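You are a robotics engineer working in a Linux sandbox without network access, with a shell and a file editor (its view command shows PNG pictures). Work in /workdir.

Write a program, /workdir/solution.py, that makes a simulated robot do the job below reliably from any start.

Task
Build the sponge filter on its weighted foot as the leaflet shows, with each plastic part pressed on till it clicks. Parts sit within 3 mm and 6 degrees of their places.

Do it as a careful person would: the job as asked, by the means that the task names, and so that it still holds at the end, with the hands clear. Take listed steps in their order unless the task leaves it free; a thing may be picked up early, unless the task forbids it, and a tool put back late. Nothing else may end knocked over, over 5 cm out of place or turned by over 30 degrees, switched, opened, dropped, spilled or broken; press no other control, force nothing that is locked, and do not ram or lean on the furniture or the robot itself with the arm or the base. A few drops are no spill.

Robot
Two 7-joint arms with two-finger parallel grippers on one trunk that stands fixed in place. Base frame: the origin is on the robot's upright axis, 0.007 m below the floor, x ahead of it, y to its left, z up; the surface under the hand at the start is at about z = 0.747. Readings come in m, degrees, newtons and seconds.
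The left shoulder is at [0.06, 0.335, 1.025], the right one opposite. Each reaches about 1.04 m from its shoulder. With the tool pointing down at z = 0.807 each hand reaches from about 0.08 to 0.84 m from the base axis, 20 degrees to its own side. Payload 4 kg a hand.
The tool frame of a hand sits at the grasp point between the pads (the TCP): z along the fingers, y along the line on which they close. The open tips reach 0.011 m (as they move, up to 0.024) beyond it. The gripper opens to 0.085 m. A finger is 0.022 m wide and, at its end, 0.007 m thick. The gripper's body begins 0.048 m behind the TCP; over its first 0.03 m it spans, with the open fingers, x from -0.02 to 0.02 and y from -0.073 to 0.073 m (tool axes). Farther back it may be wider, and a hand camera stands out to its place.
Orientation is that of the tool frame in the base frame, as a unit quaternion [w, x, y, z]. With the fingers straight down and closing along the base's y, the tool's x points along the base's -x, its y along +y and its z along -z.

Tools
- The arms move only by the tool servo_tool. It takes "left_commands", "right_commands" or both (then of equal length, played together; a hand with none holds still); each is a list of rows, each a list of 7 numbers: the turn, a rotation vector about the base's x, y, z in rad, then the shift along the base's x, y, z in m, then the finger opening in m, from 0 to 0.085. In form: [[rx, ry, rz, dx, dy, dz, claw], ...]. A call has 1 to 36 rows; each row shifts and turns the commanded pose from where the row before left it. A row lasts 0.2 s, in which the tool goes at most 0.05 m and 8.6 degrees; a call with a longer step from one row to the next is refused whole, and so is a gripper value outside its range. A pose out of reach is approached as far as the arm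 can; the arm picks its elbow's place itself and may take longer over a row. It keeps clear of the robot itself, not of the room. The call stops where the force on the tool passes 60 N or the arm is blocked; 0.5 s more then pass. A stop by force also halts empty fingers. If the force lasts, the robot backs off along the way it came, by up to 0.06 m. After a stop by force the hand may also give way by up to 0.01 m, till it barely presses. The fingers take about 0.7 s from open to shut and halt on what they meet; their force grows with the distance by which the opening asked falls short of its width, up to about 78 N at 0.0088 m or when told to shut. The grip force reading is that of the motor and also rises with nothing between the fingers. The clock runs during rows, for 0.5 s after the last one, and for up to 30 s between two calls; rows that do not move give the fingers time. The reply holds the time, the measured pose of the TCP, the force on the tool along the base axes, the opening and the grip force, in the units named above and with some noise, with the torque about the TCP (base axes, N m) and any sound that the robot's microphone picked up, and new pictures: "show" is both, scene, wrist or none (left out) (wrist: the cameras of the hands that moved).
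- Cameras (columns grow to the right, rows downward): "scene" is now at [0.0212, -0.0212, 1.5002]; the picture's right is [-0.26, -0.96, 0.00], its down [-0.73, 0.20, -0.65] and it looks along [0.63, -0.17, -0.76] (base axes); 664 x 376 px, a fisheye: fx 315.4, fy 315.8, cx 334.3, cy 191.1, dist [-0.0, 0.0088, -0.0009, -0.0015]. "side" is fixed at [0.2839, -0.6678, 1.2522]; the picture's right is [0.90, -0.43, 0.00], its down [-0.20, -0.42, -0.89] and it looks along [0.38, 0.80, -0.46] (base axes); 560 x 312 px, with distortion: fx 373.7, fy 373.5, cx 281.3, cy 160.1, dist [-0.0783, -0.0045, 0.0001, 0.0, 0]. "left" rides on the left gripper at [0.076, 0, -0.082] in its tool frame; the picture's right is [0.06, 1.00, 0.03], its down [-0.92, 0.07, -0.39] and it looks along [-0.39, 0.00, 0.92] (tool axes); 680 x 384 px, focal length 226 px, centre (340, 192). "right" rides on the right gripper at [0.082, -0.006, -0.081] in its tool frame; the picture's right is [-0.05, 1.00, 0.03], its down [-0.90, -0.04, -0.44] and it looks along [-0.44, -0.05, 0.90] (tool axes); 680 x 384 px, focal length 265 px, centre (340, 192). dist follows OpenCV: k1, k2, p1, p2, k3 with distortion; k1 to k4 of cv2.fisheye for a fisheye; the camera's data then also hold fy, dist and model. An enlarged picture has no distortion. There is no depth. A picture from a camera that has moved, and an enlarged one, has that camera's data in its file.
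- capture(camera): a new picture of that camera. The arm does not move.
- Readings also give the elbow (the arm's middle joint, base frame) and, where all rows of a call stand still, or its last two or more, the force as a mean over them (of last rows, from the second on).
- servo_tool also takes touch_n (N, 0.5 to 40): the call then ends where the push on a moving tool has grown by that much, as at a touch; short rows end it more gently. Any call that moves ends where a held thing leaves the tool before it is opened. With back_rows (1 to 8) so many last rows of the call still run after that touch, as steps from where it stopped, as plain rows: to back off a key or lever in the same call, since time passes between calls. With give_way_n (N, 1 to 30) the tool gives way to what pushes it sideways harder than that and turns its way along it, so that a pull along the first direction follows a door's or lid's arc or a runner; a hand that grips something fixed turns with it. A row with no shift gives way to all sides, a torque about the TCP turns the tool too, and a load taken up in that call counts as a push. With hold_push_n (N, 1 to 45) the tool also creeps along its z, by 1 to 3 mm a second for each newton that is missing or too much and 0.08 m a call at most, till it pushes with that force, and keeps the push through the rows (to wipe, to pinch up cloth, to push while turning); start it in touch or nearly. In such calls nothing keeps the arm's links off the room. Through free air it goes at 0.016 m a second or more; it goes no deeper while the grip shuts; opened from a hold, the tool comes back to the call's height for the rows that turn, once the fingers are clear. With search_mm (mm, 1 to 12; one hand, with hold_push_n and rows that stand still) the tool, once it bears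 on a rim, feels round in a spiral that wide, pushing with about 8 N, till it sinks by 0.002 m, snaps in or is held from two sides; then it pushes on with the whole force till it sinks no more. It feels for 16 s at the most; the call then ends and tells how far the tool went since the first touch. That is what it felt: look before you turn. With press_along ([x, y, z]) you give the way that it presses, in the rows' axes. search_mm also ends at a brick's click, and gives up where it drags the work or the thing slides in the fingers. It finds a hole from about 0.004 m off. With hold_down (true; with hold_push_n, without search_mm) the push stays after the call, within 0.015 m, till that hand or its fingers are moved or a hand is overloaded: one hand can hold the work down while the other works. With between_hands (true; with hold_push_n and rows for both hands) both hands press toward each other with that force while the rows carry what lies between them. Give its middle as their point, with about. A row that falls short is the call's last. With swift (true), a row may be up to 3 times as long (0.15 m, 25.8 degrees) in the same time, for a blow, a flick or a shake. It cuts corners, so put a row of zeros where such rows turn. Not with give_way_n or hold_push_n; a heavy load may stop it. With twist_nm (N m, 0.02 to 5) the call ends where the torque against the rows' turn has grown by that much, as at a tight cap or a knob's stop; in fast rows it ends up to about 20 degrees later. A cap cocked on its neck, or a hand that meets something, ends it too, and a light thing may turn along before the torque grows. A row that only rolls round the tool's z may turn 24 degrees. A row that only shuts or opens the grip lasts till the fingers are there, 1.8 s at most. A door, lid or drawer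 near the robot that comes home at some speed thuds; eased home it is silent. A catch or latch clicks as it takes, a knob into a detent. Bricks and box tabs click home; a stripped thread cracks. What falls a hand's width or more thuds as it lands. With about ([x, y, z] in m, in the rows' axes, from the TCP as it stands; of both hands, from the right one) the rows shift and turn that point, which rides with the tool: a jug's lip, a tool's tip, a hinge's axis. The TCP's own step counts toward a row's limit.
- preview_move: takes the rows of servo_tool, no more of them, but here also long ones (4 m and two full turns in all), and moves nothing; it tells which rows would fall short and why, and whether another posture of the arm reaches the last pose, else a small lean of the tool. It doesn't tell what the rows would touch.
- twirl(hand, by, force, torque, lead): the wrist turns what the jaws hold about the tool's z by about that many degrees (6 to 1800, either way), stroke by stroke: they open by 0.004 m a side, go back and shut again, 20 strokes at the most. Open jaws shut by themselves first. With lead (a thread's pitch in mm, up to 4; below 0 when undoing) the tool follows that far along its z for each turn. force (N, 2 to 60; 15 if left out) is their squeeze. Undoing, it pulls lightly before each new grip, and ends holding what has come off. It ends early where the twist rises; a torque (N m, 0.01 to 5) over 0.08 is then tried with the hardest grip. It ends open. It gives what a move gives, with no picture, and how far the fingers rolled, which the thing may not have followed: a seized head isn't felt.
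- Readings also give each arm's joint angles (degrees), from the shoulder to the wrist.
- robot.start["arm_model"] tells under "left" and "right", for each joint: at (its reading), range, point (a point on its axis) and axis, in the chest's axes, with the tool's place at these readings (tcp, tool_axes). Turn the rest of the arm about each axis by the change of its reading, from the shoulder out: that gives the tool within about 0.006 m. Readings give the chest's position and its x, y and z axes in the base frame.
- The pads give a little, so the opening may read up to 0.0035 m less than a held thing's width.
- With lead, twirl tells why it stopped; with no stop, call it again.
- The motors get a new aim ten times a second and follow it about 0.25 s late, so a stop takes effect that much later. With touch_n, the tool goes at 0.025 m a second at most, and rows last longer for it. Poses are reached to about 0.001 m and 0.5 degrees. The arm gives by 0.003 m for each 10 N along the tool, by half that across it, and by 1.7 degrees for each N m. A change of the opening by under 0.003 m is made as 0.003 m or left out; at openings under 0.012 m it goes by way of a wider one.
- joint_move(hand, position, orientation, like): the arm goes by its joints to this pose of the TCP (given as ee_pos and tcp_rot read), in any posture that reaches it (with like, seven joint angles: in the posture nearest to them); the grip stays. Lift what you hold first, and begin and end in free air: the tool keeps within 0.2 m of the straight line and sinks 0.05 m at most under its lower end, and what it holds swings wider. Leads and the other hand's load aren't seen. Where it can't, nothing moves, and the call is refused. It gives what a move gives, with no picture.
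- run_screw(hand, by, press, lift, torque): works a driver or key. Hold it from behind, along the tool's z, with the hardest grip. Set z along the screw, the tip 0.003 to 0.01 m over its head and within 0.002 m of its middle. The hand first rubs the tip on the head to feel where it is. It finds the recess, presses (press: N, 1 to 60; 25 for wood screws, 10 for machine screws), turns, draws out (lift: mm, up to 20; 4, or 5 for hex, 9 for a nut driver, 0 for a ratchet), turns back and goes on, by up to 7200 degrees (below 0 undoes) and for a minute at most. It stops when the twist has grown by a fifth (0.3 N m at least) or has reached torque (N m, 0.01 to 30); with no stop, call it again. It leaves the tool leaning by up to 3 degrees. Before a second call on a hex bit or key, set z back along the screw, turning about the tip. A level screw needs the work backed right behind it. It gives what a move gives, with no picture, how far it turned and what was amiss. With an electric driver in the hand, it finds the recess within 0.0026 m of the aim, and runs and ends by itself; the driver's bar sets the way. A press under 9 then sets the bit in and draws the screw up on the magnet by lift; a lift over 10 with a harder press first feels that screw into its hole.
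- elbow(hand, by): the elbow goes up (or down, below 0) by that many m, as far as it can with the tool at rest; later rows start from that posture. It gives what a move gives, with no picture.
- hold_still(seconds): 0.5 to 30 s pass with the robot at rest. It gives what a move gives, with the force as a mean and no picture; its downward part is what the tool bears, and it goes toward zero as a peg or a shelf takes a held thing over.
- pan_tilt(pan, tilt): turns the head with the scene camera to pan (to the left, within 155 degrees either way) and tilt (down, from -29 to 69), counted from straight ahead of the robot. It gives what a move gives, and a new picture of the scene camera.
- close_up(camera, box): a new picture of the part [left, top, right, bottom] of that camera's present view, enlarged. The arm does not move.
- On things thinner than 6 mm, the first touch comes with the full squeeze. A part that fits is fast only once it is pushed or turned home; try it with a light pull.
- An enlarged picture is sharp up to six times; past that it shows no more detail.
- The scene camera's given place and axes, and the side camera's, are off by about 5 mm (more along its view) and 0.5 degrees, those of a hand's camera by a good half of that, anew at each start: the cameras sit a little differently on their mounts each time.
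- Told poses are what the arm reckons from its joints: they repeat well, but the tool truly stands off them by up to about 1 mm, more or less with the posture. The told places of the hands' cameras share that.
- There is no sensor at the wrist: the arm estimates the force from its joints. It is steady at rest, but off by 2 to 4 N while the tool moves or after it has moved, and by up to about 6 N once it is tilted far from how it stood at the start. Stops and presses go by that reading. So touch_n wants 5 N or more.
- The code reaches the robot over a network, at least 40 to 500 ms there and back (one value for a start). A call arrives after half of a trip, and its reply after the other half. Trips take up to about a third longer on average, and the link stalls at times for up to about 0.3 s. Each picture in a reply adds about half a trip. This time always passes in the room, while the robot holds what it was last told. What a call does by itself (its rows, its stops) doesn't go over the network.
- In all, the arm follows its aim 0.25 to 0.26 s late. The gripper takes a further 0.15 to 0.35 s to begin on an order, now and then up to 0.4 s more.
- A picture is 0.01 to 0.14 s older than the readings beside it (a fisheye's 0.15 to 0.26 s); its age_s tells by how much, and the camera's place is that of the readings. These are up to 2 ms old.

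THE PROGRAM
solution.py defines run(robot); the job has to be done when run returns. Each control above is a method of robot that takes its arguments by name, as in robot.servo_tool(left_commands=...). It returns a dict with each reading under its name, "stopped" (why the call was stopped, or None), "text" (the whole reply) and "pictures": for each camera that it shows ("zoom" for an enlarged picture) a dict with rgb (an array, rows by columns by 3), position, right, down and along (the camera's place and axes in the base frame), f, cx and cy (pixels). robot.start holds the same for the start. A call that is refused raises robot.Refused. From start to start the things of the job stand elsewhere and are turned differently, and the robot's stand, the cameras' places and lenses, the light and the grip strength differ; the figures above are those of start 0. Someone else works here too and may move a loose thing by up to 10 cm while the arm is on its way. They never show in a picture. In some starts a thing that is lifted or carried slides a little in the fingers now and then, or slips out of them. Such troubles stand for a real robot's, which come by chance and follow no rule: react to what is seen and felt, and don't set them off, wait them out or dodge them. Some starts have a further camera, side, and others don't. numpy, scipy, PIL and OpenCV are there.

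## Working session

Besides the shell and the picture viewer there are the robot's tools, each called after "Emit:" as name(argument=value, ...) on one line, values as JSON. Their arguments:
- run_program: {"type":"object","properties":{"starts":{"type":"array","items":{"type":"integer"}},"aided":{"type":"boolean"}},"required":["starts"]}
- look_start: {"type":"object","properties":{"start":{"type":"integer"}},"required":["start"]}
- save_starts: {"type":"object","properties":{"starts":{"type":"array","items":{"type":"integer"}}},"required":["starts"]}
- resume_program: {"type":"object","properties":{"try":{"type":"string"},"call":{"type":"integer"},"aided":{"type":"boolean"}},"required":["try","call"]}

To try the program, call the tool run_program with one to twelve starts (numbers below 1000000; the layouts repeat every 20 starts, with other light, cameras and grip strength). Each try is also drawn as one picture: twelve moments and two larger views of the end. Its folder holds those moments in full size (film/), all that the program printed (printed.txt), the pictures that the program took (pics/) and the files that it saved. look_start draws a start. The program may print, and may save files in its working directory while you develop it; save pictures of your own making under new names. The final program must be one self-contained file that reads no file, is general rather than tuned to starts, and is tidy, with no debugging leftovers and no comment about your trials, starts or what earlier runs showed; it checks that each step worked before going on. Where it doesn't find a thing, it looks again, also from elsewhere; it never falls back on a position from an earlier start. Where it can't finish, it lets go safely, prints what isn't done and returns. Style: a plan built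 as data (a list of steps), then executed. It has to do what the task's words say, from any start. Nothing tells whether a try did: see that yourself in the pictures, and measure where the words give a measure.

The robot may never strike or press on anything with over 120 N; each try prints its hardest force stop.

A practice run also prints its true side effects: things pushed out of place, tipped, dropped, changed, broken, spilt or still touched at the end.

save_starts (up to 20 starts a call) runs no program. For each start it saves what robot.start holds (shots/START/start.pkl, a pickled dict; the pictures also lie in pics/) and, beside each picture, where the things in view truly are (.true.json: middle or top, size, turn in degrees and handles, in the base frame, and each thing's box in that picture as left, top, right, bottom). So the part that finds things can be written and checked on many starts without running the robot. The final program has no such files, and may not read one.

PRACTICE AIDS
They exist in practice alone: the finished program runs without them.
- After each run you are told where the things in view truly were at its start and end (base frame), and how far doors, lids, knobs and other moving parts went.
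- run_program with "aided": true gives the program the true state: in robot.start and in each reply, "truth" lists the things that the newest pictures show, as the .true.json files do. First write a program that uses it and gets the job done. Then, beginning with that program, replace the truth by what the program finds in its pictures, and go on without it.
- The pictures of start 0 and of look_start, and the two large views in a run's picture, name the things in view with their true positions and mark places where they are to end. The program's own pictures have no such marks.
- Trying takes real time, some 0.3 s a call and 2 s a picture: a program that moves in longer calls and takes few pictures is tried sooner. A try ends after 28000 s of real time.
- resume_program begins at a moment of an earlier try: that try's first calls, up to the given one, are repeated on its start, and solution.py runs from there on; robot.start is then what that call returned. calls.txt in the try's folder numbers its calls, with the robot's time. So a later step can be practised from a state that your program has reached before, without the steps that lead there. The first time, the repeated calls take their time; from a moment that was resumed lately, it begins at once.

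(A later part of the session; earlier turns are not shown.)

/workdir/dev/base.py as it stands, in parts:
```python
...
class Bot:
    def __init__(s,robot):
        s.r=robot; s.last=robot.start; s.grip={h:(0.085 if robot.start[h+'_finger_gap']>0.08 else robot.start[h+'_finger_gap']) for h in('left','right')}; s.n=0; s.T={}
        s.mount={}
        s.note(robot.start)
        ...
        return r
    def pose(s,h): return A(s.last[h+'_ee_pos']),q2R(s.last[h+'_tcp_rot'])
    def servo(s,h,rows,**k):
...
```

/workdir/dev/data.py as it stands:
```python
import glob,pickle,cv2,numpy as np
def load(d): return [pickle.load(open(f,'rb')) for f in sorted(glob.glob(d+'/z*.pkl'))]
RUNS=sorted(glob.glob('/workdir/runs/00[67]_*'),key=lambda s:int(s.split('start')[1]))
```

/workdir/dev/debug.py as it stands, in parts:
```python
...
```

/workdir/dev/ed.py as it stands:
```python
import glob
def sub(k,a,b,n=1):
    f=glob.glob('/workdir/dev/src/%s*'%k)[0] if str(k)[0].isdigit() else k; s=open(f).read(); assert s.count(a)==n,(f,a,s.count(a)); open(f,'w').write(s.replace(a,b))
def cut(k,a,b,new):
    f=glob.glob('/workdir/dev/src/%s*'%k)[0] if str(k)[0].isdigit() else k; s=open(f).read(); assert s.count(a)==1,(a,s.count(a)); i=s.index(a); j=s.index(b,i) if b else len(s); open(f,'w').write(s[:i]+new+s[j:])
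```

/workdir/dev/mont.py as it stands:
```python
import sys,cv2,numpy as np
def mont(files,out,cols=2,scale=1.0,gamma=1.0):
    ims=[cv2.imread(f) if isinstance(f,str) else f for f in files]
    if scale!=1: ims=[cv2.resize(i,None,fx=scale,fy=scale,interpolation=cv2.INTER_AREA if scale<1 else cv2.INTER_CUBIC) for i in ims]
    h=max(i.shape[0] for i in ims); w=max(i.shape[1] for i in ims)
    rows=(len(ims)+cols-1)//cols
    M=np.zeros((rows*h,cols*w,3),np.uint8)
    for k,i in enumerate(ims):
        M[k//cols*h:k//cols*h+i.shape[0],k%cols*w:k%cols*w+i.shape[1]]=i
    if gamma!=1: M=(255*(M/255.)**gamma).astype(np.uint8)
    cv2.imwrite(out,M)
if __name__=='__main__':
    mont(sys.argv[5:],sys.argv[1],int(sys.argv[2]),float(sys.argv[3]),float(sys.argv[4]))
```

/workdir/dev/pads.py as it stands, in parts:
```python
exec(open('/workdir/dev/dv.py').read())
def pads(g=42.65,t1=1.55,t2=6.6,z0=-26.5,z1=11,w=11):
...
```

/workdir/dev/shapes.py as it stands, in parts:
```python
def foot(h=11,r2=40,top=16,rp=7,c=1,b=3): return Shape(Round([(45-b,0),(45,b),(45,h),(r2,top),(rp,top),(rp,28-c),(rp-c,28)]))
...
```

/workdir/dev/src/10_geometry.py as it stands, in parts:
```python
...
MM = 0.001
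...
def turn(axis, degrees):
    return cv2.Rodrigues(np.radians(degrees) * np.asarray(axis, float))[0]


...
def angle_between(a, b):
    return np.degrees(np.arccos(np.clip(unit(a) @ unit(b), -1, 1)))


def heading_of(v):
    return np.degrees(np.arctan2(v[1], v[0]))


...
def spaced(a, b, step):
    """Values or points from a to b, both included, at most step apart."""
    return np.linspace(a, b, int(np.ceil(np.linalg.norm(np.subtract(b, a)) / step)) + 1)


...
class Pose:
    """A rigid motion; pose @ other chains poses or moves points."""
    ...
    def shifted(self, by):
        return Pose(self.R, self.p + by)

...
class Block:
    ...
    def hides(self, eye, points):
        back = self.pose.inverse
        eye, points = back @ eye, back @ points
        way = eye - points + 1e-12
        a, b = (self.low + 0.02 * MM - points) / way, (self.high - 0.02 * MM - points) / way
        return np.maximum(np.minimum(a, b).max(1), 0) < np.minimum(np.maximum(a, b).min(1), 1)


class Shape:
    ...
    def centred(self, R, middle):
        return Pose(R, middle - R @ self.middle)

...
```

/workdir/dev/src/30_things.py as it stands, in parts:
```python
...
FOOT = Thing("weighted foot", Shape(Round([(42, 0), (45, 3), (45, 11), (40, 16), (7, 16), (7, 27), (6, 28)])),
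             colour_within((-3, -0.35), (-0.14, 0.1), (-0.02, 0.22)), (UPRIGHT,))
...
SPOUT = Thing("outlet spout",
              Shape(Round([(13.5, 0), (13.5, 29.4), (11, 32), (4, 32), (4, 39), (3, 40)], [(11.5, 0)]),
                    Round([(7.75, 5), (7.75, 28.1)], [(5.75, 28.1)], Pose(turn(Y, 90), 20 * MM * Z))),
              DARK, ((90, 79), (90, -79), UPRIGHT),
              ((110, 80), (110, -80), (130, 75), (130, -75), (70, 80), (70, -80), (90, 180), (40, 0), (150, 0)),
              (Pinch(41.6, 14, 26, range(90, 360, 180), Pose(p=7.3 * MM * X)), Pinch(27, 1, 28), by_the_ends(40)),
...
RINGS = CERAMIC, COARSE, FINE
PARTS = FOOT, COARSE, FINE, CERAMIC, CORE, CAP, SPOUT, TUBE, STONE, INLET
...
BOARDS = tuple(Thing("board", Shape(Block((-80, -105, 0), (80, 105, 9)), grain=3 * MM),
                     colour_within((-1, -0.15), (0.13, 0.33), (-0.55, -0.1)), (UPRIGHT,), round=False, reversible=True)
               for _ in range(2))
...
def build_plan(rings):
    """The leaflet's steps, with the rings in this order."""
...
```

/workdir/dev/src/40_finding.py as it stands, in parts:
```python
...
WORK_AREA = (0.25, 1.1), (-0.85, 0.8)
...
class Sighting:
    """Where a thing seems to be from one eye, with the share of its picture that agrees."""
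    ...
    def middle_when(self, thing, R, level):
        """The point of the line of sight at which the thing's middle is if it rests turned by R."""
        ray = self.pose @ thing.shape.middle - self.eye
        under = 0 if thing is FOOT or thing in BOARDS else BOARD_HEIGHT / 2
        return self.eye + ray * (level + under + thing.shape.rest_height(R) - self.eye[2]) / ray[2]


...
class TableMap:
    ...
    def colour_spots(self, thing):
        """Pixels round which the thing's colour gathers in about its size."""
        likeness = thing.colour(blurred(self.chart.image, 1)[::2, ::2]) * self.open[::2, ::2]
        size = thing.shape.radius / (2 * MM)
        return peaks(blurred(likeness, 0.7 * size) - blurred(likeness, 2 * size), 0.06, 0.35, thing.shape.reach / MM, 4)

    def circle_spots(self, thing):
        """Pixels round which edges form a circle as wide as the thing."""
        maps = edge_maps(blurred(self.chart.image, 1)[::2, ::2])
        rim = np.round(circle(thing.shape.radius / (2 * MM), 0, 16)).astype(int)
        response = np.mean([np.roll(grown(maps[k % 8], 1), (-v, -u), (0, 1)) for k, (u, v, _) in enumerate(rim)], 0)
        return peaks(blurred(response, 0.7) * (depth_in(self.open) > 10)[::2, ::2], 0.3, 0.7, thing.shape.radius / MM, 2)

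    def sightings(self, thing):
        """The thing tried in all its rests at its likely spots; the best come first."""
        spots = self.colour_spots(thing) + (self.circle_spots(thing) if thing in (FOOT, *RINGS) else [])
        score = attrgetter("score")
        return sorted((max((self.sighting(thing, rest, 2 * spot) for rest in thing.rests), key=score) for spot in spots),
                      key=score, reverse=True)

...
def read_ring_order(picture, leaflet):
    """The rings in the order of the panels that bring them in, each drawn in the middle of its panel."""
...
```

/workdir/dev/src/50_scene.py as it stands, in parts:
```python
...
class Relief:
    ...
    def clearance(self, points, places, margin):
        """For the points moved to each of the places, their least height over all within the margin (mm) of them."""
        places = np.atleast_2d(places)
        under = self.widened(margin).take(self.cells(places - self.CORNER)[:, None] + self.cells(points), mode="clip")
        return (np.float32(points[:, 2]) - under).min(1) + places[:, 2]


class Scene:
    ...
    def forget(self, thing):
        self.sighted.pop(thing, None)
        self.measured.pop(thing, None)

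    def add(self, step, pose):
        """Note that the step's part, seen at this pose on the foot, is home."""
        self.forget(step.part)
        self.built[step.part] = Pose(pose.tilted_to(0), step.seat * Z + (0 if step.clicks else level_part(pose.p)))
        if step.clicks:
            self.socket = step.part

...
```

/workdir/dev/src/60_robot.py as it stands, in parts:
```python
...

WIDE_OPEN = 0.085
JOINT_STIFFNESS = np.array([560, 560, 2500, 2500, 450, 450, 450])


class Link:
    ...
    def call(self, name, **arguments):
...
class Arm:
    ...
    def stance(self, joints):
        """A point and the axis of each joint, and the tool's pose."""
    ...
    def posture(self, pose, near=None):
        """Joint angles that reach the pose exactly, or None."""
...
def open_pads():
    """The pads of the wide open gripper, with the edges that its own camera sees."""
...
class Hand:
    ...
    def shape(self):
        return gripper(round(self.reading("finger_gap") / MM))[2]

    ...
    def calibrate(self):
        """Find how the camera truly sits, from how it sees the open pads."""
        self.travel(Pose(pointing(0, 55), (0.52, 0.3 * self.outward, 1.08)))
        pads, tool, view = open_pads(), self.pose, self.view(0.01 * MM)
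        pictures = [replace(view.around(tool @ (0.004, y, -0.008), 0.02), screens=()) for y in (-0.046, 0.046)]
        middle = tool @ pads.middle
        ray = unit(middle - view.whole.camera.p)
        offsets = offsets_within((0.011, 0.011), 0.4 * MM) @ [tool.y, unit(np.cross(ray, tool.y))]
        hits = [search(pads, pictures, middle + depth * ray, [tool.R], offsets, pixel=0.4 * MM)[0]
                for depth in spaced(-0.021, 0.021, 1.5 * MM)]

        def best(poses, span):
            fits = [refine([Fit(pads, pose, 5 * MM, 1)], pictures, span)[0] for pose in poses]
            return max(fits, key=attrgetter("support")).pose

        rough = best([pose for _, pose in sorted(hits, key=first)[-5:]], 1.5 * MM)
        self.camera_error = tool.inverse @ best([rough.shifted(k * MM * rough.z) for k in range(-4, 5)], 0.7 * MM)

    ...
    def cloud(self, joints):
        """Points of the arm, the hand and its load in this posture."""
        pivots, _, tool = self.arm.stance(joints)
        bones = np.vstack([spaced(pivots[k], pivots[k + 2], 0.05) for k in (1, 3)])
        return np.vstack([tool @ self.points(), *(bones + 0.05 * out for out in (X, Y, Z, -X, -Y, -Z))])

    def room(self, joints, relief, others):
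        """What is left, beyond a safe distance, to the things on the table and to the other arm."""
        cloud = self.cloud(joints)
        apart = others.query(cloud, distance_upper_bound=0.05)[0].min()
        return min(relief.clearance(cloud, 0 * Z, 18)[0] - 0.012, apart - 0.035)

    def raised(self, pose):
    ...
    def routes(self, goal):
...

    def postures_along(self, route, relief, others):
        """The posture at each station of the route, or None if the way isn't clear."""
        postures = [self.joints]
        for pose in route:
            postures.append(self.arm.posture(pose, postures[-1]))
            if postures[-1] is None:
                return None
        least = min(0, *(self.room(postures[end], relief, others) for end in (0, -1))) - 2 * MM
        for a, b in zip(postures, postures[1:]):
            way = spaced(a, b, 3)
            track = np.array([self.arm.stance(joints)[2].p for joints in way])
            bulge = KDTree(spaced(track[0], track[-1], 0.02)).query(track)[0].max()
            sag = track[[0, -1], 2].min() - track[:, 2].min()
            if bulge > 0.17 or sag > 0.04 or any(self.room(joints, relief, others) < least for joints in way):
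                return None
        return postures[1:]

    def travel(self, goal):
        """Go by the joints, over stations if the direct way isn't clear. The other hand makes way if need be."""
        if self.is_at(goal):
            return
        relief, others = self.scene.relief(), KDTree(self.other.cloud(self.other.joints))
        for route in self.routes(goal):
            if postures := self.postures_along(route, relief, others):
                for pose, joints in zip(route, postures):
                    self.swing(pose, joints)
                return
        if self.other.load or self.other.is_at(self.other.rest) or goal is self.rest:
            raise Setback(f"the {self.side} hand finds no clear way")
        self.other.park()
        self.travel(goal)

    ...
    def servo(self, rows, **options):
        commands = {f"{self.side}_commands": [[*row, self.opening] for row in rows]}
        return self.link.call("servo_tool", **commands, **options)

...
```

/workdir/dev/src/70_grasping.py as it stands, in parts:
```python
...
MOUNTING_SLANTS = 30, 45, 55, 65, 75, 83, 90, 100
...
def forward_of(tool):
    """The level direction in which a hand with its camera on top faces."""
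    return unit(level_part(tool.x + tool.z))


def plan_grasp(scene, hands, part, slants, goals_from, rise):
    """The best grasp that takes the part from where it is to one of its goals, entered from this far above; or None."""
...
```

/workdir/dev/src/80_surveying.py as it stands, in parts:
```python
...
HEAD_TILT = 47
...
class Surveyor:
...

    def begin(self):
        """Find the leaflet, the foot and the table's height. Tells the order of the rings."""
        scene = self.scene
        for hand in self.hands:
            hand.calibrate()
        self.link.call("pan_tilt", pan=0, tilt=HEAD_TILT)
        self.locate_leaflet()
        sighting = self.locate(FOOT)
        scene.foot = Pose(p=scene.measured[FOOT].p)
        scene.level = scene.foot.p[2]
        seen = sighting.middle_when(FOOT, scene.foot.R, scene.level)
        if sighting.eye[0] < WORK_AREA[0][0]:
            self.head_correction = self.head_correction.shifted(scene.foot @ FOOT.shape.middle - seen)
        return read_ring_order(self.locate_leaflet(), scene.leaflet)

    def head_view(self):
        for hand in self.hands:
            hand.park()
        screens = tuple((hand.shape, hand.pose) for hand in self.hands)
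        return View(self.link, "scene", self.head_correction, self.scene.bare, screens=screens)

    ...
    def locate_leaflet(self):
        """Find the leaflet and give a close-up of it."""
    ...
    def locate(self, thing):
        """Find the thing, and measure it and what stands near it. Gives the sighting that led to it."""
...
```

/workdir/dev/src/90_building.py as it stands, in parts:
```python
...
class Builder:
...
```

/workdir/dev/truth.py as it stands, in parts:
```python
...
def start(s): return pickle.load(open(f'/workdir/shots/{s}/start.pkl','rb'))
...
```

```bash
            hand.look_at(before + height''','''            hand.look_at(scene.foot.p + height''')
E
cat > dev/debug.py <<'E'


# ================================================================ DEBUG (dev builds only)
import pickle, time, traceback
np.set_printoptions(precision=1, suppress=True, linewidth=200)
_LOG = open("log.txt", "w"); _S = dict(n=0, T={}, t=0, link=None, depth=0)
_NAMES = {"weighted foot": "weighted filter foot"}
def log(*a): print("%6.1f" % _S["t"], *a, file=_LOG, flush=True)
def _draw(P, items, tag):
    im = (255 * np.clip(P.image * 150 / 255, 0, 1) ** .7).astype("uint8")[..., ::-1].copy()
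    for s, pose in items:
        _, px, _ = P.outline(s, pose, 7 / P.scale(pose @ s.middle))
        for u in px: cv2.circle(im, tuple(np.round(u * 16).astype(int)), 12, (255, 0, 255), -1, cv2.LINE_AA, 4)
    return im
def _save(Ps, items, tag, extra=None):
    _S["n"] += 1; name = "d%03d_%s" % (_S["n"], tag.replace(" ", "_"))
    ims = [_draw(P, items, tag) for P in Ps]
    cv2.imwrite(name + ".jpg", np.hstack(ims))
    return name
def _raw(P): return dict(image=np.float16(P.image), camera=(P.camera.R, P.camera.p), f=P.f, centre=P.centre, doubt=P.doubt)
def _err(thing, pose):
    t = _S["T"].get(_NAMES.get(thing.name, thing.name))
    if thing in BOARDS and "tube board" in _S["T"]: t = min((v for k, v in _S["T"].items() if k.endswith("board")), key=lambda v: np.linalg.norm(v["centre"] - pose.p))
    return "" if t is None else "err%s tilt %.1f/%d" % ((pose @ thing.shape.middle - t["centre"]) / MM, angle_between(Z, pose.z), t["tilt"])
def _rel(thing):
    T = _S["T"]; t = T.get(thing.name); f = T.get("weighted filter foot")
    return "" if not (t and f) else "TRUE%s %d foot%s %d" % ((np.array(t["centre"]) - f["centre"]) / MM + Z * (14 - t["size"][2] * 500), t["tilt"], f["centre"], f["tilt"])
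def _wrap(owner, name, after=None, before=None):
    f = owner[name] if isinstance(owner, dict) else getattr(owner, name)
    def g(*a, **k):
        if before: before(*a, **k)
        t = time.process_time(); r = f(*a, **k); _S["dt"] = time.process_time() - t
        if after:
            try: after(r, *a, **k)
            except Exception: log("DEBUGERR", traceback.format_exc())
        return r
    if isinstance(owner, dict): owner[name] = g
    else: setattr(owner, name, g)
def _call(r, s, name, **k):
    _S["t"] = r.get("time", _S["t"]) or _S["t"]
    for t in r.get("truth") or []: _S["T"][t["name"]] = t
    if r.get("stopped") or r.get("heard"): log("   !", name, str(r.get("stopped"))[:60], "heard", r.get("heard"))
    if name == "joint_move":
        d = np.abs(np.array(r[k["hand"] + "_joint angles"]) - k["like"]).max()
        log("   jm", k["hand"], np.round(k["position"] * 1000), np.round(k["like"]), "OFF %d" % d if d > 8 else "")
    if name == "servo_tool" and _S.get("press"):
        h, p0 = _S["press"]; w = p0.way_to(h.pose)
        log("   pr", w[3:] / MM, np.degrees(w[:3]), h.reading("contact_force"), h.reading("finger_gap"), h.reading("gripper_force"))
_wrap(Link, "call", _call)
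_init = Setback.__init__
def _sb(s, *a): _init(s, *a); log("SETBACK", *a)
Setback.__init__ = _sb
def _bf(r, thing, *a, **k): _S["merit"] = r[0]; _S["pose"] = r[1]
_wrap(globals(), "best_fit", _bf)
def _mp(r, thing, sighting, pictures, level):
    n = _save(pictures, [(thing.shape, _S["pose"])], "meas " + thing.name) if r is None or pictures[0].f > 300 or thing in BOARDS else ""
    log(" measured", thing.name, "%.2f" % _S["merit"], "NONE" if r is None else _err(thing, r), "%.1fs" % _S["dt"], n[:4])
_wrap(globals(), "measured_pose", _mp)
_wrap(globals(), "find_pegs", lambda r, *a: log(" pegs", len(r)))
def _ti(r, s, table):
    n = _save([table.chart], [(t.shape, v[0].pose) for t, v in r.items() if v] + s.screens(), "map")
    log(" map", " ".join("%s:%s" % (t.name.split()[-1][:4], "/".join("%.2f" % x.score for x in v[:2])) for t, v in r.items()).replace("0.", "."), "%.1fs" % _S["dt"], n[:4])
_wrap(Scene, "take_in", _ti)
_wrap(Scene, "follow_filter", lambda r, s, P: log(" follow", r, s.foot.p / MM, "%.1fs" % _S["dt"], "" if r else _save([P], [(s.filter_shape(), s.foot)], "follow")))
_wrap(Hand, "calibrate", lambda r, s: log(" calib", s.side, s.camera_error.p / MM, np.degrees(rotation_vector(s.camera_error.R))))
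def _state(scene):
    P = lambda p: p and (p.R, p.p); key = lambda t: (*PARTS, *BOARDS).index(t)
    return dict(level=scene.level, bare=scene.bare, clutter=np.float32(scene.clutter), foot=P(scene.foot), leaflet=P(scene.leaflet), built={key(t): P(p) for t, p in scene.built.items()},
                measured={key(t): P(p) for t, p in scene.measured.items()}, sighted={key(t): P(v[0].pose) for t, v in scene.sighted.items() if v}, pegs=[P(p) for v in scene.pegs.values() for p in v])
def _pg(g, scene, hands, part, *a):
    _S["n"] += 1; pickle.dump((_state(scene), PARTS.index(part)), open("d%03d_scene.pkl" % _S["n"], "wb"))
    if g is None: return log(" GRASP none", part.name, "%.1fs" % _S["dt"], _S["n"])
    t, u = g.pose @ g.hold, g.goal @ g.hold
    log(" GRASP", part.name, g.hand.side, "cost %.1f" % g.cost, "w %.0f/%.0f" % (g.width / MM, g.opening / MM), "in tool", g.hold.inverse.p / MM, "pick tilt %.0f roll %.0f place tilt %.0f hd %.0f" % (angle_between(t.z, -Z), 90 - angle_between(t.y, Z), angle_between(u.z, -Z), heading_of(forward_of(u))), "%.1fs" % _S["dt"], _S["n"])
_wrap(globals(), "plan_grasp", _pg)
def _keep(r, *a, **k): _S["last"] = r
_wrap(View, "close_up", _keep)
_la = Surveyor.look_again
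def _look(s, hand, part, pose):
    try: return _la(s, hand, part, pose)
    finally: log(" again %.2f" % _S["merit"], (_S["pose"] @ part.shape.middle - pose @ part.shape.middle) / MM, _err(part, _S["pose"]), _save([_S["last"]], [(part.shape, _S["pose"])], "again")[:4])
Surveyor.look_again = _look
def _rf(r, *a, **k): _S["fits"] = r
_wrap(globals(), "refine", _rf)
def _paf(r, s, part, pictures, guesses, *a, **k):
    sc = s.scene; pose = r or _S["pose"]; w = guesses[0].way_to(pose)
    n = _save([P.behind((sc.filter_shape(), sc.foot), (part.shape, pose)) for P in pictures], [(part.shape, pose), (sc.socket.shape, sc.foot @ sc.built[sc.socket])], "at " + part.name)
    log(" held" if "axes" in k else " INSPECT", "NONE" if r is None else "", "%.2f" % _S["merit"], "sup", np.round([f.support * 100 for f in _S["fits"]]), "d", w[3:] / MM, np.degrees(w[:3]), "rel", (pose @ part.shape.middle - part.shape.middle - sc.foot.p) / MM, _rel(part), n[:4])
_wrap(Surveyor, "part_at_filter", _paf)
def _p0(s, *a, **k): _S["press"] = (s, s.pose)
def _p1(r, s, point, depth, force, **k): _S["press"] = None; log(" pressed %.1f of %.1f" % (r / MM, depth / MM))
_wrap(Hand, "press", _p1, _p0)
_wrap(Builder, "perform", None, lambda s, step: log("=====", step.part.name))
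_wrap(Builder, "push", None, lambda s, step, pose: log(" PUSH", step.part.name))
_run = run
def run(robot):
    t = time.time()
    try: _run(robot)
    except Exception: log("CRASH", traceback.format_exc()); print("CRASH")
    log("END real %.0f cpu %.0f" % (time.time() - t, time.process_time()))
E
cat > dev/build.sh <<'E'
#!/bin/bash
cd /workdir
python3 - "$1" <<'P'
import glob,sys
s="\n\n\n".join(open(f).read().strip("\n") for f in sorted(glob.glob('dev/src/*.py')))+"\n"
if sys.argv[1]!='final': s+=open('dev/debug.py').read()
compile(s,'solution.py','exec'); open('solution.py','w').write(s); print(s.count("\n"),'lines')
P
E
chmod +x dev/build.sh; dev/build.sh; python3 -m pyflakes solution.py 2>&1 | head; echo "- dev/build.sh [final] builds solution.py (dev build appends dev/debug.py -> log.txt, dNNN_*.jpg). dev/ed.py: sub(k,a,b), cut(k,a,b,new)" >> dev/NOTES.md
```

```text
1990 lines
python3.13: No module named pyflakes
```

Emit:
run_program(starts=[2], aided=true)

```text
start 2: the program ran to its end; ended at 846 s after 342 calls; force stops 0; side effects: none; picture: runs/011_start2/film.png
truly, at the start (base frame, m): weighted filter foot middle [0.682, 0.106, 0.748], turned -105.0 degrees; ceramic ring middle [0.718, 0.389, 0.753], turned -169.0 degrees; coarse sponge middle [0.587, 0.288, 0.761], turned -103.0 degrees; fine sponge middle [0.735, 0.295, 0.757], turned 86.0 degrees; air stone middle [0.574, -0.112, 0.758], turned -45.0 degrees; slotted core middle [0.729, -0.07, 0.793], turned 116.0 degrees; sponge cap middle [0.673, -0.118, 0.764], turned -39.0 degrees; lift tube middle [0.77, 0.011, 0.752], turned -89.0 degrees; outlet spout middle [0.601, 0.021, 0.755], turned -90.0 degrees; air inlet middle [0.6, -0.069, 0.751], turned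 -157.0 degrees; sponge board middle [0.638, 0.361, 0.738], turned -96.0 degrees; tube board middle [0.672, -0.047, 0.742], turned -93.0 degrees; teal t-shirt middle [0.767, -0.358, 0.769], its own corners (two of the hem, then the upper outer ends) [[0.794, -0.417, 0.735], [0.745, -0.368, 0.735], [0.773, -0.252, 0.735], [0.805, -0.332, 0.735]], the middle of its top edge [0.788, -0.341, 0.81], 17% lying open
truly, at the end (base frame, m): weighted filter foot middle [0.682, 0.106, 0.748], turned -105.0 degrees; ceramic ring middle [0.718, 0.389, 0.753], turned -169.0 degrees; coarse sponge middle [0.587, 0.288, 0.761], turned -103.0 degrees; fine sponge middle [0.735, 0.295, 0.757], turned 86.0 degrees; air stone middle [0.574, -0.112, 0.758], turned -45.0 degrees; slotted core middle [0.729, -0.07, 0.793], turned 116.0 degrees; sponge cap middle [0.673, -0.118, 0.764], turned -39.0 degrees; lift tube middle [0.77, 0.011, 0.752], turned -89.0 degrees; outlet spout middle [0.601, 0.021, 0.755], turned -90.0 degrees; air inlet middle [0.6, -0.069, 0.751], turned -157.0 degrees; sponge board middle [0.638, 0.361, 0.738], turned -96.0 degrees
Setback: the weighted foot is not to be found.
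Setback: the weighted foot is not to be found.
Setback: the weighted foot is not to be found.
Setback: the weighted foot is not to be found.
Setback: the weighted foot is not to be found.
Stopped, as the weighted foot is not to be found. Not put on: slotted core, ceramic ring, coarse sponge, fine sponge, air stone, sponge cap, lift tube, outlet spout, air inlet.
```

```bash
cd /workdir; head -40 runs/011_start2/log.txt | cut -c1-220; tail -1 runs/011_start2/log.txt; ls runs/011_start2 | head -8
```

```text
   6.5    jm left [ 520.  300. 1080.] [  9.  -6.   1. 132. -82.  -7.  78.] 
   6.5  calib left [-0.3  4.1  8.1] [-0.2 -0.  -0. ]
  17.4    jm right [ 520. -300. 1080.] [  9.  -6.   1. 132. -82.  -7.  78.] 
  17.4  calib right [ 0.2 -4.3  0.4] [0.2 0.2 0.3]
  29.5    jm left [ 360.  440. 1050.] [-19. -12.   1. 119.   0.  52.   0.] 
  34.8    jm right [ 360. -440. 1050.] [-19. -12.   1. 119.   0.  52.   0.] 
  34.8  map foot:.86/.86 spon:1.19/1.17 spon:1.22/1.19 ring:1.01/1.00 core:1.19/.65 cap:1.02/.32 spou:.90/.54 tube:1.01/.37 ston:1.11/.41 inle:.72/.46 boar:1.08/1.07 boar:1.01/1.00 3.7s d001
  50.7    jm left [568.  86. 820.] [ 45.  50.  -6. 114. -76. -54.  21.] 
  61.0    jm left [614. 206. 820.] [ -7.  50.   7. 113.  79. -55. -23.] 
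  61.0  measured weighted foot 0.00 NONE 0.1s d002
  71.5    jm left [568.  86. 820.] [ 45.  50.  -6. 114. -76. -54.  21.] 
  81.8    jm left [614. 206. 820.] [ -7.  50.   7. 113.  79. -55. -23.] 
  81.8  measured weighted foot 0.00 NONE 0.1s d003
  92.3    jm left [647. 258. 820.] [ 25.  51.  -6. 110. -77. -52.  25.] 
 102.7    jm left [653. 387. 820.] [-24.  51.   7. 108.  79. -53. -27.] 
 102.7  measured weighted foot 0.00 NONE 0.1s d004
 107.4    jm right [ 495. -217.  942.] [ 13.  11.  -1. 126.   2.  13.  -2.] 
 113.0    jm left [509. 224. 945.] [ -5.  13. -21. 123.  18.  15. -16.] 
 116.3    jm right [477. -66. 920.] [ 31.  18.  -2. 130.  -6.  -8.   6.] 
 120.5    jm right [ 498. -419.  942.] [-13.  11.  -1. 126.   2.  13.  -2.] 
 123.7    jm left [507. 431. 945.] [-15.  11.  -1. 124.  -2.  15.   3.] 
 128.0    jm right [ 632. -222.  893.] [ 10.  32.  -1. 125.  -1. -27.   1.] 
 132.2    jm left [644. 230. 900.] [  9.  32.  -1. 123.   2. -25.  -0.] 
 135.0    jm right [643. -62. 893.] [ 24.  36.  -1. 114.  -2. -20.   2.] 
 138.9    jm right [ 634. -416.  893.] [ -9.  32.  -1. 125.  -1. -27.   1.] 
 142.7    jm left [643. 427. 900.] [-11.  31.  -1. 123.   2. -25.  -1.] 
 148.1    jm right [ 339. -249. 1000.] [  4. -18.   2. 138. -22.  35.  42.] 
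 154.1    jm left [ 357.  252. 1004.] [  3. -15.   2. 136. -24.  35.  45.] 
 157.4    jm right [370. -82. 971.] [ 31.   2.   0. 130. -26.  23.  42.] OFF 9
 162.1    jm right [ 337. -405. 1000.] [-11. -20.   2. 139.   4.  31.  -6.] 
 166.4    jm left [ 347.  420. 1004.] [-16. -18.   2. 137.  -1.  31.   2.] 
 166.4 SETBACK the weighted foot is not to be found
 176.0    jm left [ 520.  300. 1080.] [  9.  -6.   1. 132. -82.  -7.  78.] 
 176.0  calib left [-0.  -0.6 -0.2] [ 0.1  0.1 -0.1]
 185.4    jm right [ 520. -300. 1080.] [  9.  -6.   1. 132. -82.  -7.  78.] 
 185.4  calib right [ 0.3  0.5 -0.5] [-0.1  0.1  0. ]
 196.6    jm left [ 360.  440. 1050.] [-19. -12.   1. 119.   0.  52.   0.] 
 201.8    jm right [ 360. -440. 1050.] [-19. -12.   1. 119.   0.  52.   0.] 
 201.8  map foot:.87/.87 spon:1.19/1.17 spon:1.22/1.19 ring:1.01/1.00 core:1.20/.65 cap:1.02/.33 spou:.90/.54 tube:1.01/.36 ston:1.11/.42 inle:.73/.44 boar:1.08/1.07 boar:1.01/1.00 3.3s d005
 217.2    jm left [568.  86. 820.] [ 45.  50.  -6. 114. -76. -54.  21.] 
 845.6 END real 725 cpu 93
calls.txt
d001_map.jpg
d002_meas_weighted_foot.jpg
d003_meas_weighted_foot.jpg
d004_meas_weighted_foot.jpg
d005_map.jpg
d006_meas_weighted_foot.jpg
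d007_meas_weighted_foot.jpg
```

```bash
cd /workdir; python3 - <<'E'
import sys; sys.path.insert(0,'/workdir/dev')
from ed import *
sub(10,'''        return np.maximum(np.minimum(a, b).max(1), 0) < np.minimum(np.maximum(a, b).min(1), 1)
''','''        enter, leave = np.minimum(a, b).max(1).clip(0), np.maximum(a, b).min(1)
        return (enter < leave) & (leave < 1)
''')
sub(60,'''        pads, tool, view = open_pads()''','''        self.camera_error = Pose()
        pads, tool, view = open_pads()''')
sub(40,'''        spots = self.colour_spots(thing) + (self.circle_spots(thing) if thing in (FOOT, *RINGS) else [])
''','''        spots = self.colour_spots(thing)
        if thing in (FOOT, *RINGS):
            spots += [spot for spot in self.circle_spots(thing) if all(np.linalg.norm(spot - s) > 8 for s in spots)]
''')
sub('dev/debug.py','''def _sb(s, *a): _init(s, *a); log("SETBACK", *a)''','''def _sb(s, *a):
    _init(s, *a); log("SETBACK", *a); _S["sb"] = _S.get("sb", 0) + 1 + 3 * ("to be found" in a[0])
    if _S["sb"] > _LIMIT: raise RuntimeError("too many setbacks")
_LIMIT = 6''')
E
dev/build.sh; python3 dev/mont.py v/a.png 1 0.8 1 runs/011_start2/d002*.jpg
```

```text
1997 lines
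```

View /workdir/v/a.png

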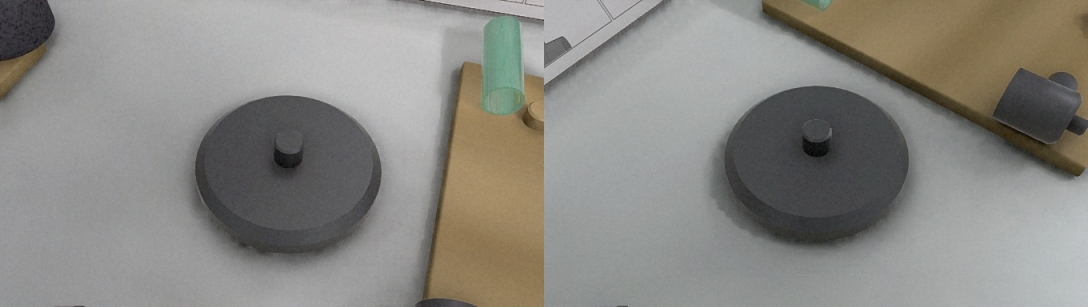

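Emit:
run_program(starts=[2], aided=true)

```text
start 2: the program ran to its end; ended at 106 s after 44 calls; force stops 0; side effects: none; picture: runs/012_start2/film.png
truly, at the start (base frame, m): weighted filter foot middle [0.682, 0.106, 0.748], turned -105.0 degrees; ceramic ring middle [0.718, 0.389, 0.753], turned -169.0 degrees; coarse sponge middle [0.587, 0.288, 0.761], turned -103.0 degrees; fine sponge middle [0.735, 0.295, 0.757], turned 86.0 degrees; air stone middle [0.574, -0.112, 0.758], turned -45.0 degrees; slotted core middle [0.729, -0.07, 0.793], turned 116.0 degrees; sponge cap middle [0.673, -0.118, 0.764], turned -39.0 degrees; lift tube middle [0.77, 0.011, 0.752], turned -89.0 degrees; outlet spout middle [0.601, 0.021, 0.755], turned -90.0 degrees; air inlet middle [0.6, -0.069, 0.751], turned -157.0 degrees; sponge board middle [0.638, 0.361, 0.738], turned -96.0 degrees; tube board middle [0.672, -0.047, 0.742], turned -93.0 degrees; teal t-shirt middle [0.767, -0.358, 0.769], its own corners (two of the hem, then the upper outer ends) [[0.794, -0.417, 0.735], [0.745, -0.368, 0.735], [0.773, -0.252, 0.735], [0.805, -0.332, 0.735]], the middle of its top edge [0.788, -0.341, 0.81], 17% lying open
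truly, at the end (base frame, m): weighted filter foot middle [0.682, 0.106, 0.748], turned -105.0 degrees; ceramic ring middle [0.718, 0.389, 0.753], turned -169.0 degrees; coarse sponge middle [0.587, 0.288, 0.761], turned -103.0 degrees; fine sponge middle [0.735, 0.295, 0.757], turned 86.0 degrees; air stone middle [0.574, -0.112, 0.758], turned -45.0 degrees; slotted core middle [0.729, -0.07, 0.793], turned 116.0 degrees; sponge cap middle [0.673, -0.118, 0.764], turned -39.0 degrees; lift tube middle [0.77, 0.011, 0.752], turned -89.0 degrees; outlet spout middle [0.601, 0.021, 0.755], turned -90.0 degrees; air inlet middle [0.6, -0.069, 0.751], turned -157.0 degrees; sponge board middle [0.638, 0.361, 0.738], turned -96.0 degrees
Setback: the left hand finds no clear way.
CRASH
```

```bash
cd /workdir; cat runs/012_start2/log.txt | cut -c1-220 | grep -v '\^\^' | sed -n '1,20p;$p'; tail -12 runs/012_start2/log.txt | cut -c1-200
```

```text
   6.5    jm left [ 520.  300. 1080.] [  9.  -6.   1. 132. -82.  -7.  78.] 
   6.5  calib left [-0.3  4.1  8.1] [-0.2 -0.  -0. ]
  17.6    jm right [ 520. -300. 1080.] [  9.  -6.   1. 132. -82.  -7.  78.] 
  17.6  calib right [-0.8 -4.   0.6] [0.3 0.3 0.2]
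  29.5    jm left [ 360.  440. 1050.] [-19. -12.   1. 119.   0.  52.   0.] 
  34.7    jm right [ 360. -440. 1050.] [-19. -12.   1. 119.   0.  52.   0.] 
  34.7  map foot:.86/.84 spon:1.20/1.20 spon:1.21/.55 ring:.99/.31 core:1.18/.65 cap:1.01/.34 spou:.91/.54 tube:1.01/.37 ston:1.13/.40 inle:.77/.43 boar:1.08/1.08 boar:1.01/.99 3.9s d001
  51.0    jm left [568.  85. 820.] [ 45.  50.  -6. 114. -76. -54.  21.] 
  61.4    jm left [614. 205. 820.] [ -7.  50.   7. 113.  79. -55. -23.] 
  61.4  measured weighted foot 0.59 err[-1.2  1.   0.2] tilt 0.2/0 0.2s d002
  61.4 SETBACK the left hand finds no clear way
  72.3    jm left [ 520.  300. 1080.] [   9.   -6.    1.  132.   97.    7. -101.] 
  72.3  calib left [-0.6  3.9  8.2] [-0.1  0.  -0. ]
  82.2    jm right [ 520. -300. 1080.] [  9.  -6.   1. 132. -82.  -7.  78.] 
  82.2  calib right [ 0.3 -3.4  0.6] [0.1 0.4 0.4]
  94.7    jm left [ 360.  440. 1050.] [ -2. -13.  14. 120.   5.  52.  -6.] 
 100.1    jm right [ 360. -440. 1050.] [-19. -12.   1. 119.   0.  52.   0.] 
 100.1  follow True [680.9 106.9 734.2] 0.0s 
 100.1  map spon:1.20/1.19 spon:1.21/.57 ring:.96/.32 core:1.18/.72 cap:1.01/.43 spou:.91/.54 tube:.99/.52 ston:1.15/.39 inle:.74/.45 boar:1.07/1.07 boar:.99/.98 3.7s d003
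 100.1 CRASH Traceback (most recent call last):
 100.1 END real 111 cpu 24
    return action()
  File "solution.py", line 1493, in begin
    sighting = self.locate(FOOT)
  File "solution.py", line 1545, in locate
    for sightings in self.overviews(thing):
                     ~~~~~~~~~~~~~~^^^^^^^
  File "solution.py", line 1531, in overviews
    yield scene.take_in(table)[wanted]
          ~~~~~~~~~~~~~~~~~~~~^^^^^^^^
KeyError: Thing(name='weighted foot', shape=<<run_path>.Shape object at 0x7f8235b11940>, colour=<function colour_within.<locals>.likeness at 0x7f8235b89d00>, rests=((0, 0),), leans=(), pinches=(), squ

 100.1 END real 111 cpu 24
```

```bash
cd /workdir; wc -l dev/src/*; cat > dev/fake.py <<'E'
exec(open('/workdir/dev/dv.py').read())
np.set_printoptions(precision=1)
class FakeRobot:
    class Refused(Exception): pass
    def __init__(s): s.start=pickle.load(open('/workdir/shots/0/start.pkl','rb')); s.log=[]
    def put(s,side,joints):
        t=s.arms[side].stance(np.array(joints,float))[2]
        return {'stopped':None,side+'_joint angles':list(joints),side+'_ee_pos':t.p,side+'_tcp_rot':np.roll(Rotation.from_matrix(t.R).as_quat(),1)}
    def joint_move(s,hand,position,orientation,like): s.log.append((hand,np.round(np.array(position)*1000),np.round(like))); return s.put(hand,like)
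    def servo_tool(s,**k):
        side=[h for h in('left','right') if h+'_commands' in k][0]; return {'stopped':None,side+'_finger_gap':k[side+'_commands'][-1][6]}
def fake(path=None):
    r=FakeRobot(); b=Builder(r); r.arms={h.side:h.arm for h in b.hands}; part=None
    for h in b.hands: b.link.readings.update(r.put(h.side,h.arm.posture(h.rest)))
    if path:
        st,k=pickle.load(open(path,'rb')); sc=b.scene; A=(*PARTS,*BOARDS); P=lambda p:p and Pose(*p); part=PARTS[k]
        sc.level,sc.bare,sc.clutter,sc.foot,sc.leaflet=st['level'],st['bare'],st['clutter'],P(st['foot']),P(st['leaflet'])
        sc.built={A[k]:P(v) for k,v in st['built'].items()}; sc.measured={A[k]:P(v) for k,v in st['measured'].items()}
        sc.sighted={A[k]:[Sighting(1,P(v),np.array([.02,0,1.5]))] for k,v in st['sighted'].items()}; sc.pegs={0:[P(v) for v in st['pegs']]}
    return r,b,part
E
cat > /tmp/a.py <<'E'
exec(open('/workdir/dev/fake.py').read())
r,b,_=fake(); h=b.hands[0]; b.link.readings.update(r.put('left',[-7,50,7,113,79,-55,-23]))
relief, others = b.scene.relief(), KDTree(h.other.cloud(h.other.joints))
for route in list(h.routes(h.rest))[:6]:
    P=[h.joints]
    for p in route: P.append(h.arm.posture(p,P[-1]))
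    print(np.array(P))
    for a,c in zip(P,P[1:]):
        way=spaced(a,c,3); track=np.array([h.arm.stance(j)[2].p for j in way])
        print(KDTree(spaced(track[0], track[-1], 0.02)).query(track)[0].max(),track[[0, -1], 2].min() - track[:, 2].min(),min(h.room(j,relief,others) for j in way))
E
OMP_NUM_THREADS=1 python3 /tmp/a.py
```

```text
  214 dev/src/10_geometry.py
  265 dev/src/20_vision.py
  123 dev/src/30_things.py
  210 dev/src/40_finding.py
  134 dev/src/50_scene.py
  409 dev/src/60_robot.py
   96 dev/src/70_grasping.py
  196 dev/src/80_surveying.py
  233 dev/src/90_building.py
 1880 total
[[ -7.   50.    7.  113.   79.  -55.  -23. ]
 [ -2.3 -12.6  14.2 120.    5.3  52.4  -5.8]]
0.20869756602950687 0.0 0.049311602592468265
[[ -7.   50.    7.  113.   79.  -55.  -23. ]
 [-16.   -1.5   0.8 120.3 -41.   39.   59.5]
 [-19.1 -11.8   1.2 119.6   0.2  52.2   0.2]]
0.2208292430388666 0.0 0.049311602592468265
0.013717455365987098 0.0071880959352148555 0.22300001430511474
[[ -7.   50.    7.  113.   79.  -55.  -23. ]
 [ -3.1  22.6  11.9 104.  106.9 -57.9 -67. ]
 [ -2.3 -12.6  14.2 120.    5.3  52.4  -5.8]]
0.01650952860098083 0.0 0.049311602592468265
0.24912782873666273 0.0 0.22300001430511474
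[[ -7.   50.    7.  113.   79.  -55.  -23. ]
 [ -2.3 -12.6  14.2 120.    5.3  52.4  -5.8]
 [ -2.3 -12.6  14.2 120.    5.3  52.4  -5.8]]
0.20869756602950687 0.0 0.049311602592468265
0.0 0.0 0.22300001430511474
[[ -7.   50.    7.  113.   79.  -55.  -23. ]
 [ -3.1  22.6  11.9 104.  106.9 -57.9 -67. ]
 [ -2.3 -12.6  14.2 120.    5.3  52.4  -5.8]
 [ -2.3 -12.6  14.2 120.    5.3  52.4  -5.8]]
0.01650952860098083 0.0 0.049311602592468265
0.24912782873666273 0.0 0.22300001430511474
0.0 0.0 0.22300001430511474
[[  -7.    50.     7.   113.    79.   -55.   -23. ]
 [  -3.1   22.6   11.9  104.   106.9  -57.9  -67. ]
 [ -15.9   -1.5    0.7  120.2  139.1  -39.  -120.7]
 [  -2.3  -12.6   14.2  120.     5.3   52.4   -5.8]
 [  -2.3  -12.6   14.2  120.     5.3   52.4   -5.8]]
0.01650952860098083 0.0 0.049311602592468265
0.009803799359815058 0.0016614219440034272 0.22300001430511474
0.22665745021622463 0.0 0.22300001430511474
0.0 0.0 0.22300001430511474
```

```bash
cd /workdir; python3 - <<'E'
import sys; sys.path.insert(0,'/workdir/dev')
from ed import *
cut(60,'    def postures_along','    def travel','''    def legs_of(self, route, relief, others):
        """The (pose, joints) to go through for this route, or None if the way isn't clear. Wide arcs are halved."""
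        postures, legs = [self.joints], []
        for pose in route:
            postures.append(self.arm.posture(pose, postures[-1]))
            if postures[-1] is None:
                return None
        least = min(0, *(self.room(postures[end], relief, others) for end in (0, -1))) - 2 * MM
        for pose, a, b in zip(route, postures, postures[1:]):
            way = spaced(a, b, 3)
            track = np.array([self.arm.stance(joints)[2].p for joints in way])
            bulge = KDTree(spaced(track[0], track[-1], 0.02)).query(track)[0].max()
            if bulge > 0.3 or any(self.room(joints, relief, others) < least for joints in way):
                return None
            if bulge > 0.15 or track[:, 2].min() < track[[0, -1], 2].min() - 0.03:
                legs.append((self.arm.stance((a + b) / 2)[2], (a + b) / 2))
            legs.append((pose, b))
        return legs

''')
sub(60,'''            if postures := self.postures_along(route, relief, others):
                for pose, joints in zip(route, postures):
''','''            if legs := self.legs_of(route, relief, others):
                for pose, joints in legs:
''')
sub(60,'''        """What is left, beyond a safe distance, to the things on the table and to the other arm."""
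''','''        """What is left, beyond a safe distance, to the things on the table, to the other arm and to the sides."""
''')
sub(60,'''        return min(relief.clearance(cloud, 0 * Z, 18)[0] - 0.012, apart - 0.035)
''','''        aside = abs(cloud[:, 1] - (self.scene.foot or Pose()).p[1]).max()
        return min(relief.clearance(cloud, 0 * Z, 18)[0] - 0.012, apart - 0.035, ELBOW_ROOM - aside)
''')
sub(60,'WIDE_OPEN = 0.085\n','WIDE_OPEN = 0.085\nELBOW_ROOM = 0.8\n')
cut(80,'    def begin','    def head_view','''    def begin(self):
        """Find the leaflet, the foot and the table's height. Tells the order of the rings."""
        scene = self.scene
        if not scene.foot:
            for hand in self.hands:
                hand.calibrate()
            self.link.call("pan_tilt", pan=0, tilt=HEAD_TILT)
            self.locate_leaflet()
            sighting = self.locate(FOOT)
            scene.foot = Pose(p=scene.measured[FOOT].p)
            scene.level = scene.foot.p[2]
            scene.forget(FOOT)
            if sighting.eye[0] < WORK_AREA[0][0]:
                seen = sighting.middle_when(FOOT, scene.foot.R, scene.level)
                self.head_correction = Pose(p=scene.foot @ FOOT.shape.middle - seen)
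        picture = self.locate_leaflet()
        return read_ring_order(picture, scene.leaflet)

''')
E
dev/build.sh; cat > /tmp/a.py <<'E'
exec(open('/workdir/dev/fake.py').read())
PP=pickle.load(open('/workdir/dev/poses.pkl','rb'))
for d in RUNS[int(sys.argv[1])::2]:
    T=load(d)[-1]['truth']; r,b,_=fake(); sc=b.scene; sc.level=T['weighted filter foot']['foot_top_z'][0]; sc.bare[:,2]=sc.level
    sc.foot=Pose(p=np.array(T['weighted filter foot']['centre'])-.014*Z)
    for B,n in zip(BOARDS,('tube board','sponge board')): sc.measured[B]=Pose(turn(Z,T[n]['yaw']),[*T[n]['centre'][:2],sc.level])
    sc.pegs={0:[sc.measured[BOARDS[0]]]}
    q=T['sponge filter leaflet']; sc.leaflet=Pose(turn(Z,q['yaw'])@turn(X,-28),[*(np.array(q['centre'])-turn(Z,q['yaw'])[:,1]*.0965)[:2],sc.level])
    for n,th in NAMES.items():
        if th is FOOT: continue
        pose=Pose(*PP[n,d][:2]); pose=th.shape.centred(pose.R,np.array(T[n]['centre'])) if th is not SPOUT else pose; lowest=(pose@th.shape.corners)[:,2].min(); gap=min(lowest-sc.level,lowest-sc.level-.009,key=abs); sc.measured[th]=pose.shifted(-gap*Z)
    line=d[-7:]; t0=time.time()
    for step in build_plan(RINGS):
        part=step.part; seats=[sc.foot@Pose(turn(Z,yaw),step.seat*Z) for yaw in range(0,360,10)]
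        g=plan_grasp(sc,b.hands,part,MOUNTING_SLANTS,lambda p:seats,step.mouth-step.seat+.03)
        if g is None: line+=' | NONE '+part.name
        else:
            t,u=g.pose@g.hold,g.goal@g.hold; line+=' |%s %.0f %d>%d/%d'%(g.hand.side[0],g.cost,angle_between(t.z,-Z),round(angle_between(u.z,-Z)),heading_of(forward_of(u)))
        sc.add(step,Pose(g.goal.R if g else None))
    print(line,'%.0fs'%(time.time()-t0),flush=True)
E
export OMP_NUM_THREADS=1; (timeout 550 python3 /tmp/a.py 0 > /tmp/o0 2>&1 &  timeout 550 python3 /tmp/a.py 1 > /tmp/o1 2>&1; wait); cat /tmp/o0 /tmp/o1
```

```text
2004 lines
_start0 |r 0 65>65/45 |l 2 55>55/-45 |r 1 65>65/45 |l 1 55>55/-40 |l 4 74>75/-49 |l 1 65>65/-50 |r 6 15>90/44 |r 3 54>75/44 | NONE air inlet 9s
_start2 |r 0 64>65/44 |l 2 55>55/-45 |r 1 64>65/50 |r 1 65>65/49 |l 4 74>75/-60 |r 1 65>65/50 |r 3 15>75/49 |r 4 25>65/44 |r 4 0>90/49 10s
_start4 |r 0 75>75/45 |l 2 53>65/-50 |l 1 65>65/-50 |l 1 61>45/-50 |r 4 74>75/49 |r 1 55>55/49 |r 2 0>90/49 |r 4 15>75/44 |r 7 0>90/49 6s
_start7 |r 0 74>75/44 |r 2 65>65/50 |r 1 65>65/44 |l 1 65>65/-45 |l 4 74>75/-39 |l 1 64>65/-45 |r 4 35>55/49 |r 3 10>90/49 |r 4 0>90/49 7s
start11 |r 0 75>75/49 |r 2 64>65/44 |r 1 64>65/44 |l 1 48>65/-45 |r 4 75>75/50 |r 1 45>45/49 |r 2 7>83/49 |r 5 10>90/49 |r 5 0>90/49 8s
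start14 |l 0 74>75/-50 |l 2 55>55/-50 |l 0 62>75/-50 |l 1 64>65/-45 |r 5 74>75/59 |l 1 65>65/-50 |r 2 0>90/59 |r 4 15>75/54 |r 4 0>90/59 8s
start18 |r 0 74>75/44 |r 2 64>65/45 |l 0 64>65/-45 |l 1 65>65/-45 |r 4 74>75/39 |r 1 65>65/45 |r 2 0>90/49 |r 3 25>90/49 |r 4 0>90/49 6s
_start1 |l 0 74>75/-50 |r 2 54>55/49 |l 1 51>65/-50 |l 1 64>65/-45 |r 5 74>75/54 |l 1 65>65/-50 |r 2 0>90/49 |r 4 14>75/44 |r 6 10>100/49 9s
_start3 |r 0 64>65/49 |l 2 65>65/-45 |l 1 65>65/-50 |l 1 65>65/-50 |l 5 74>75/-55 |r 1 54>55/44 |r 4 1>90/49 |r 4 15>75/44 |r 11 14>75/49 9s
_start5 |r 0 74>75/49 |l 2 65>65/-50 |l 0 65>65/-50 |l 1 65>65/-50 |r 4 74>75/49 |r 1 65>65/49 |r 2 0>90/49 |r 5 15>75/44 |r 6 0>90/49 7s
_start8 |r 0 74>75/44 |l 2 43>55/-45 |l 1 64>65/-45 |l 1 64>65/-45 |r 4 74>75/49 |l 1 64>65/-50 |r 2 7>83/49 |r 2 26>65/49 |r 4 0>90/49 7s
start12 |r 1 65>65/49 |r 2 64>65/50 |l 1 65>65/-45 |r 1 64>65/44 |l 4 74>75/-50 |r 1 54>55/44 |r 2 0>90/49 |r 4 35>55/44 |r 6 10>100/49 8s
start16 |r 0 75>75/49 |r 2 54>55/49 |l 1 55>65/-50 |l 1 65>65/-45 |l 4 74>75/-45 |l 1 65>65/-50 |r 1 0>90/49 |r 4 15>75/44 |r 4 0>90/49 7s
start19 |r 0 64>65/49 |l 2 65>65/-50 |l 1 65>65/-50 |r 1 64>65/44 |l 4 74>75/-50 |l 1 64>65/-50 |r 2 0>90/49 |r 5 7>83/44 |r 4 0>90/49 8s
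```

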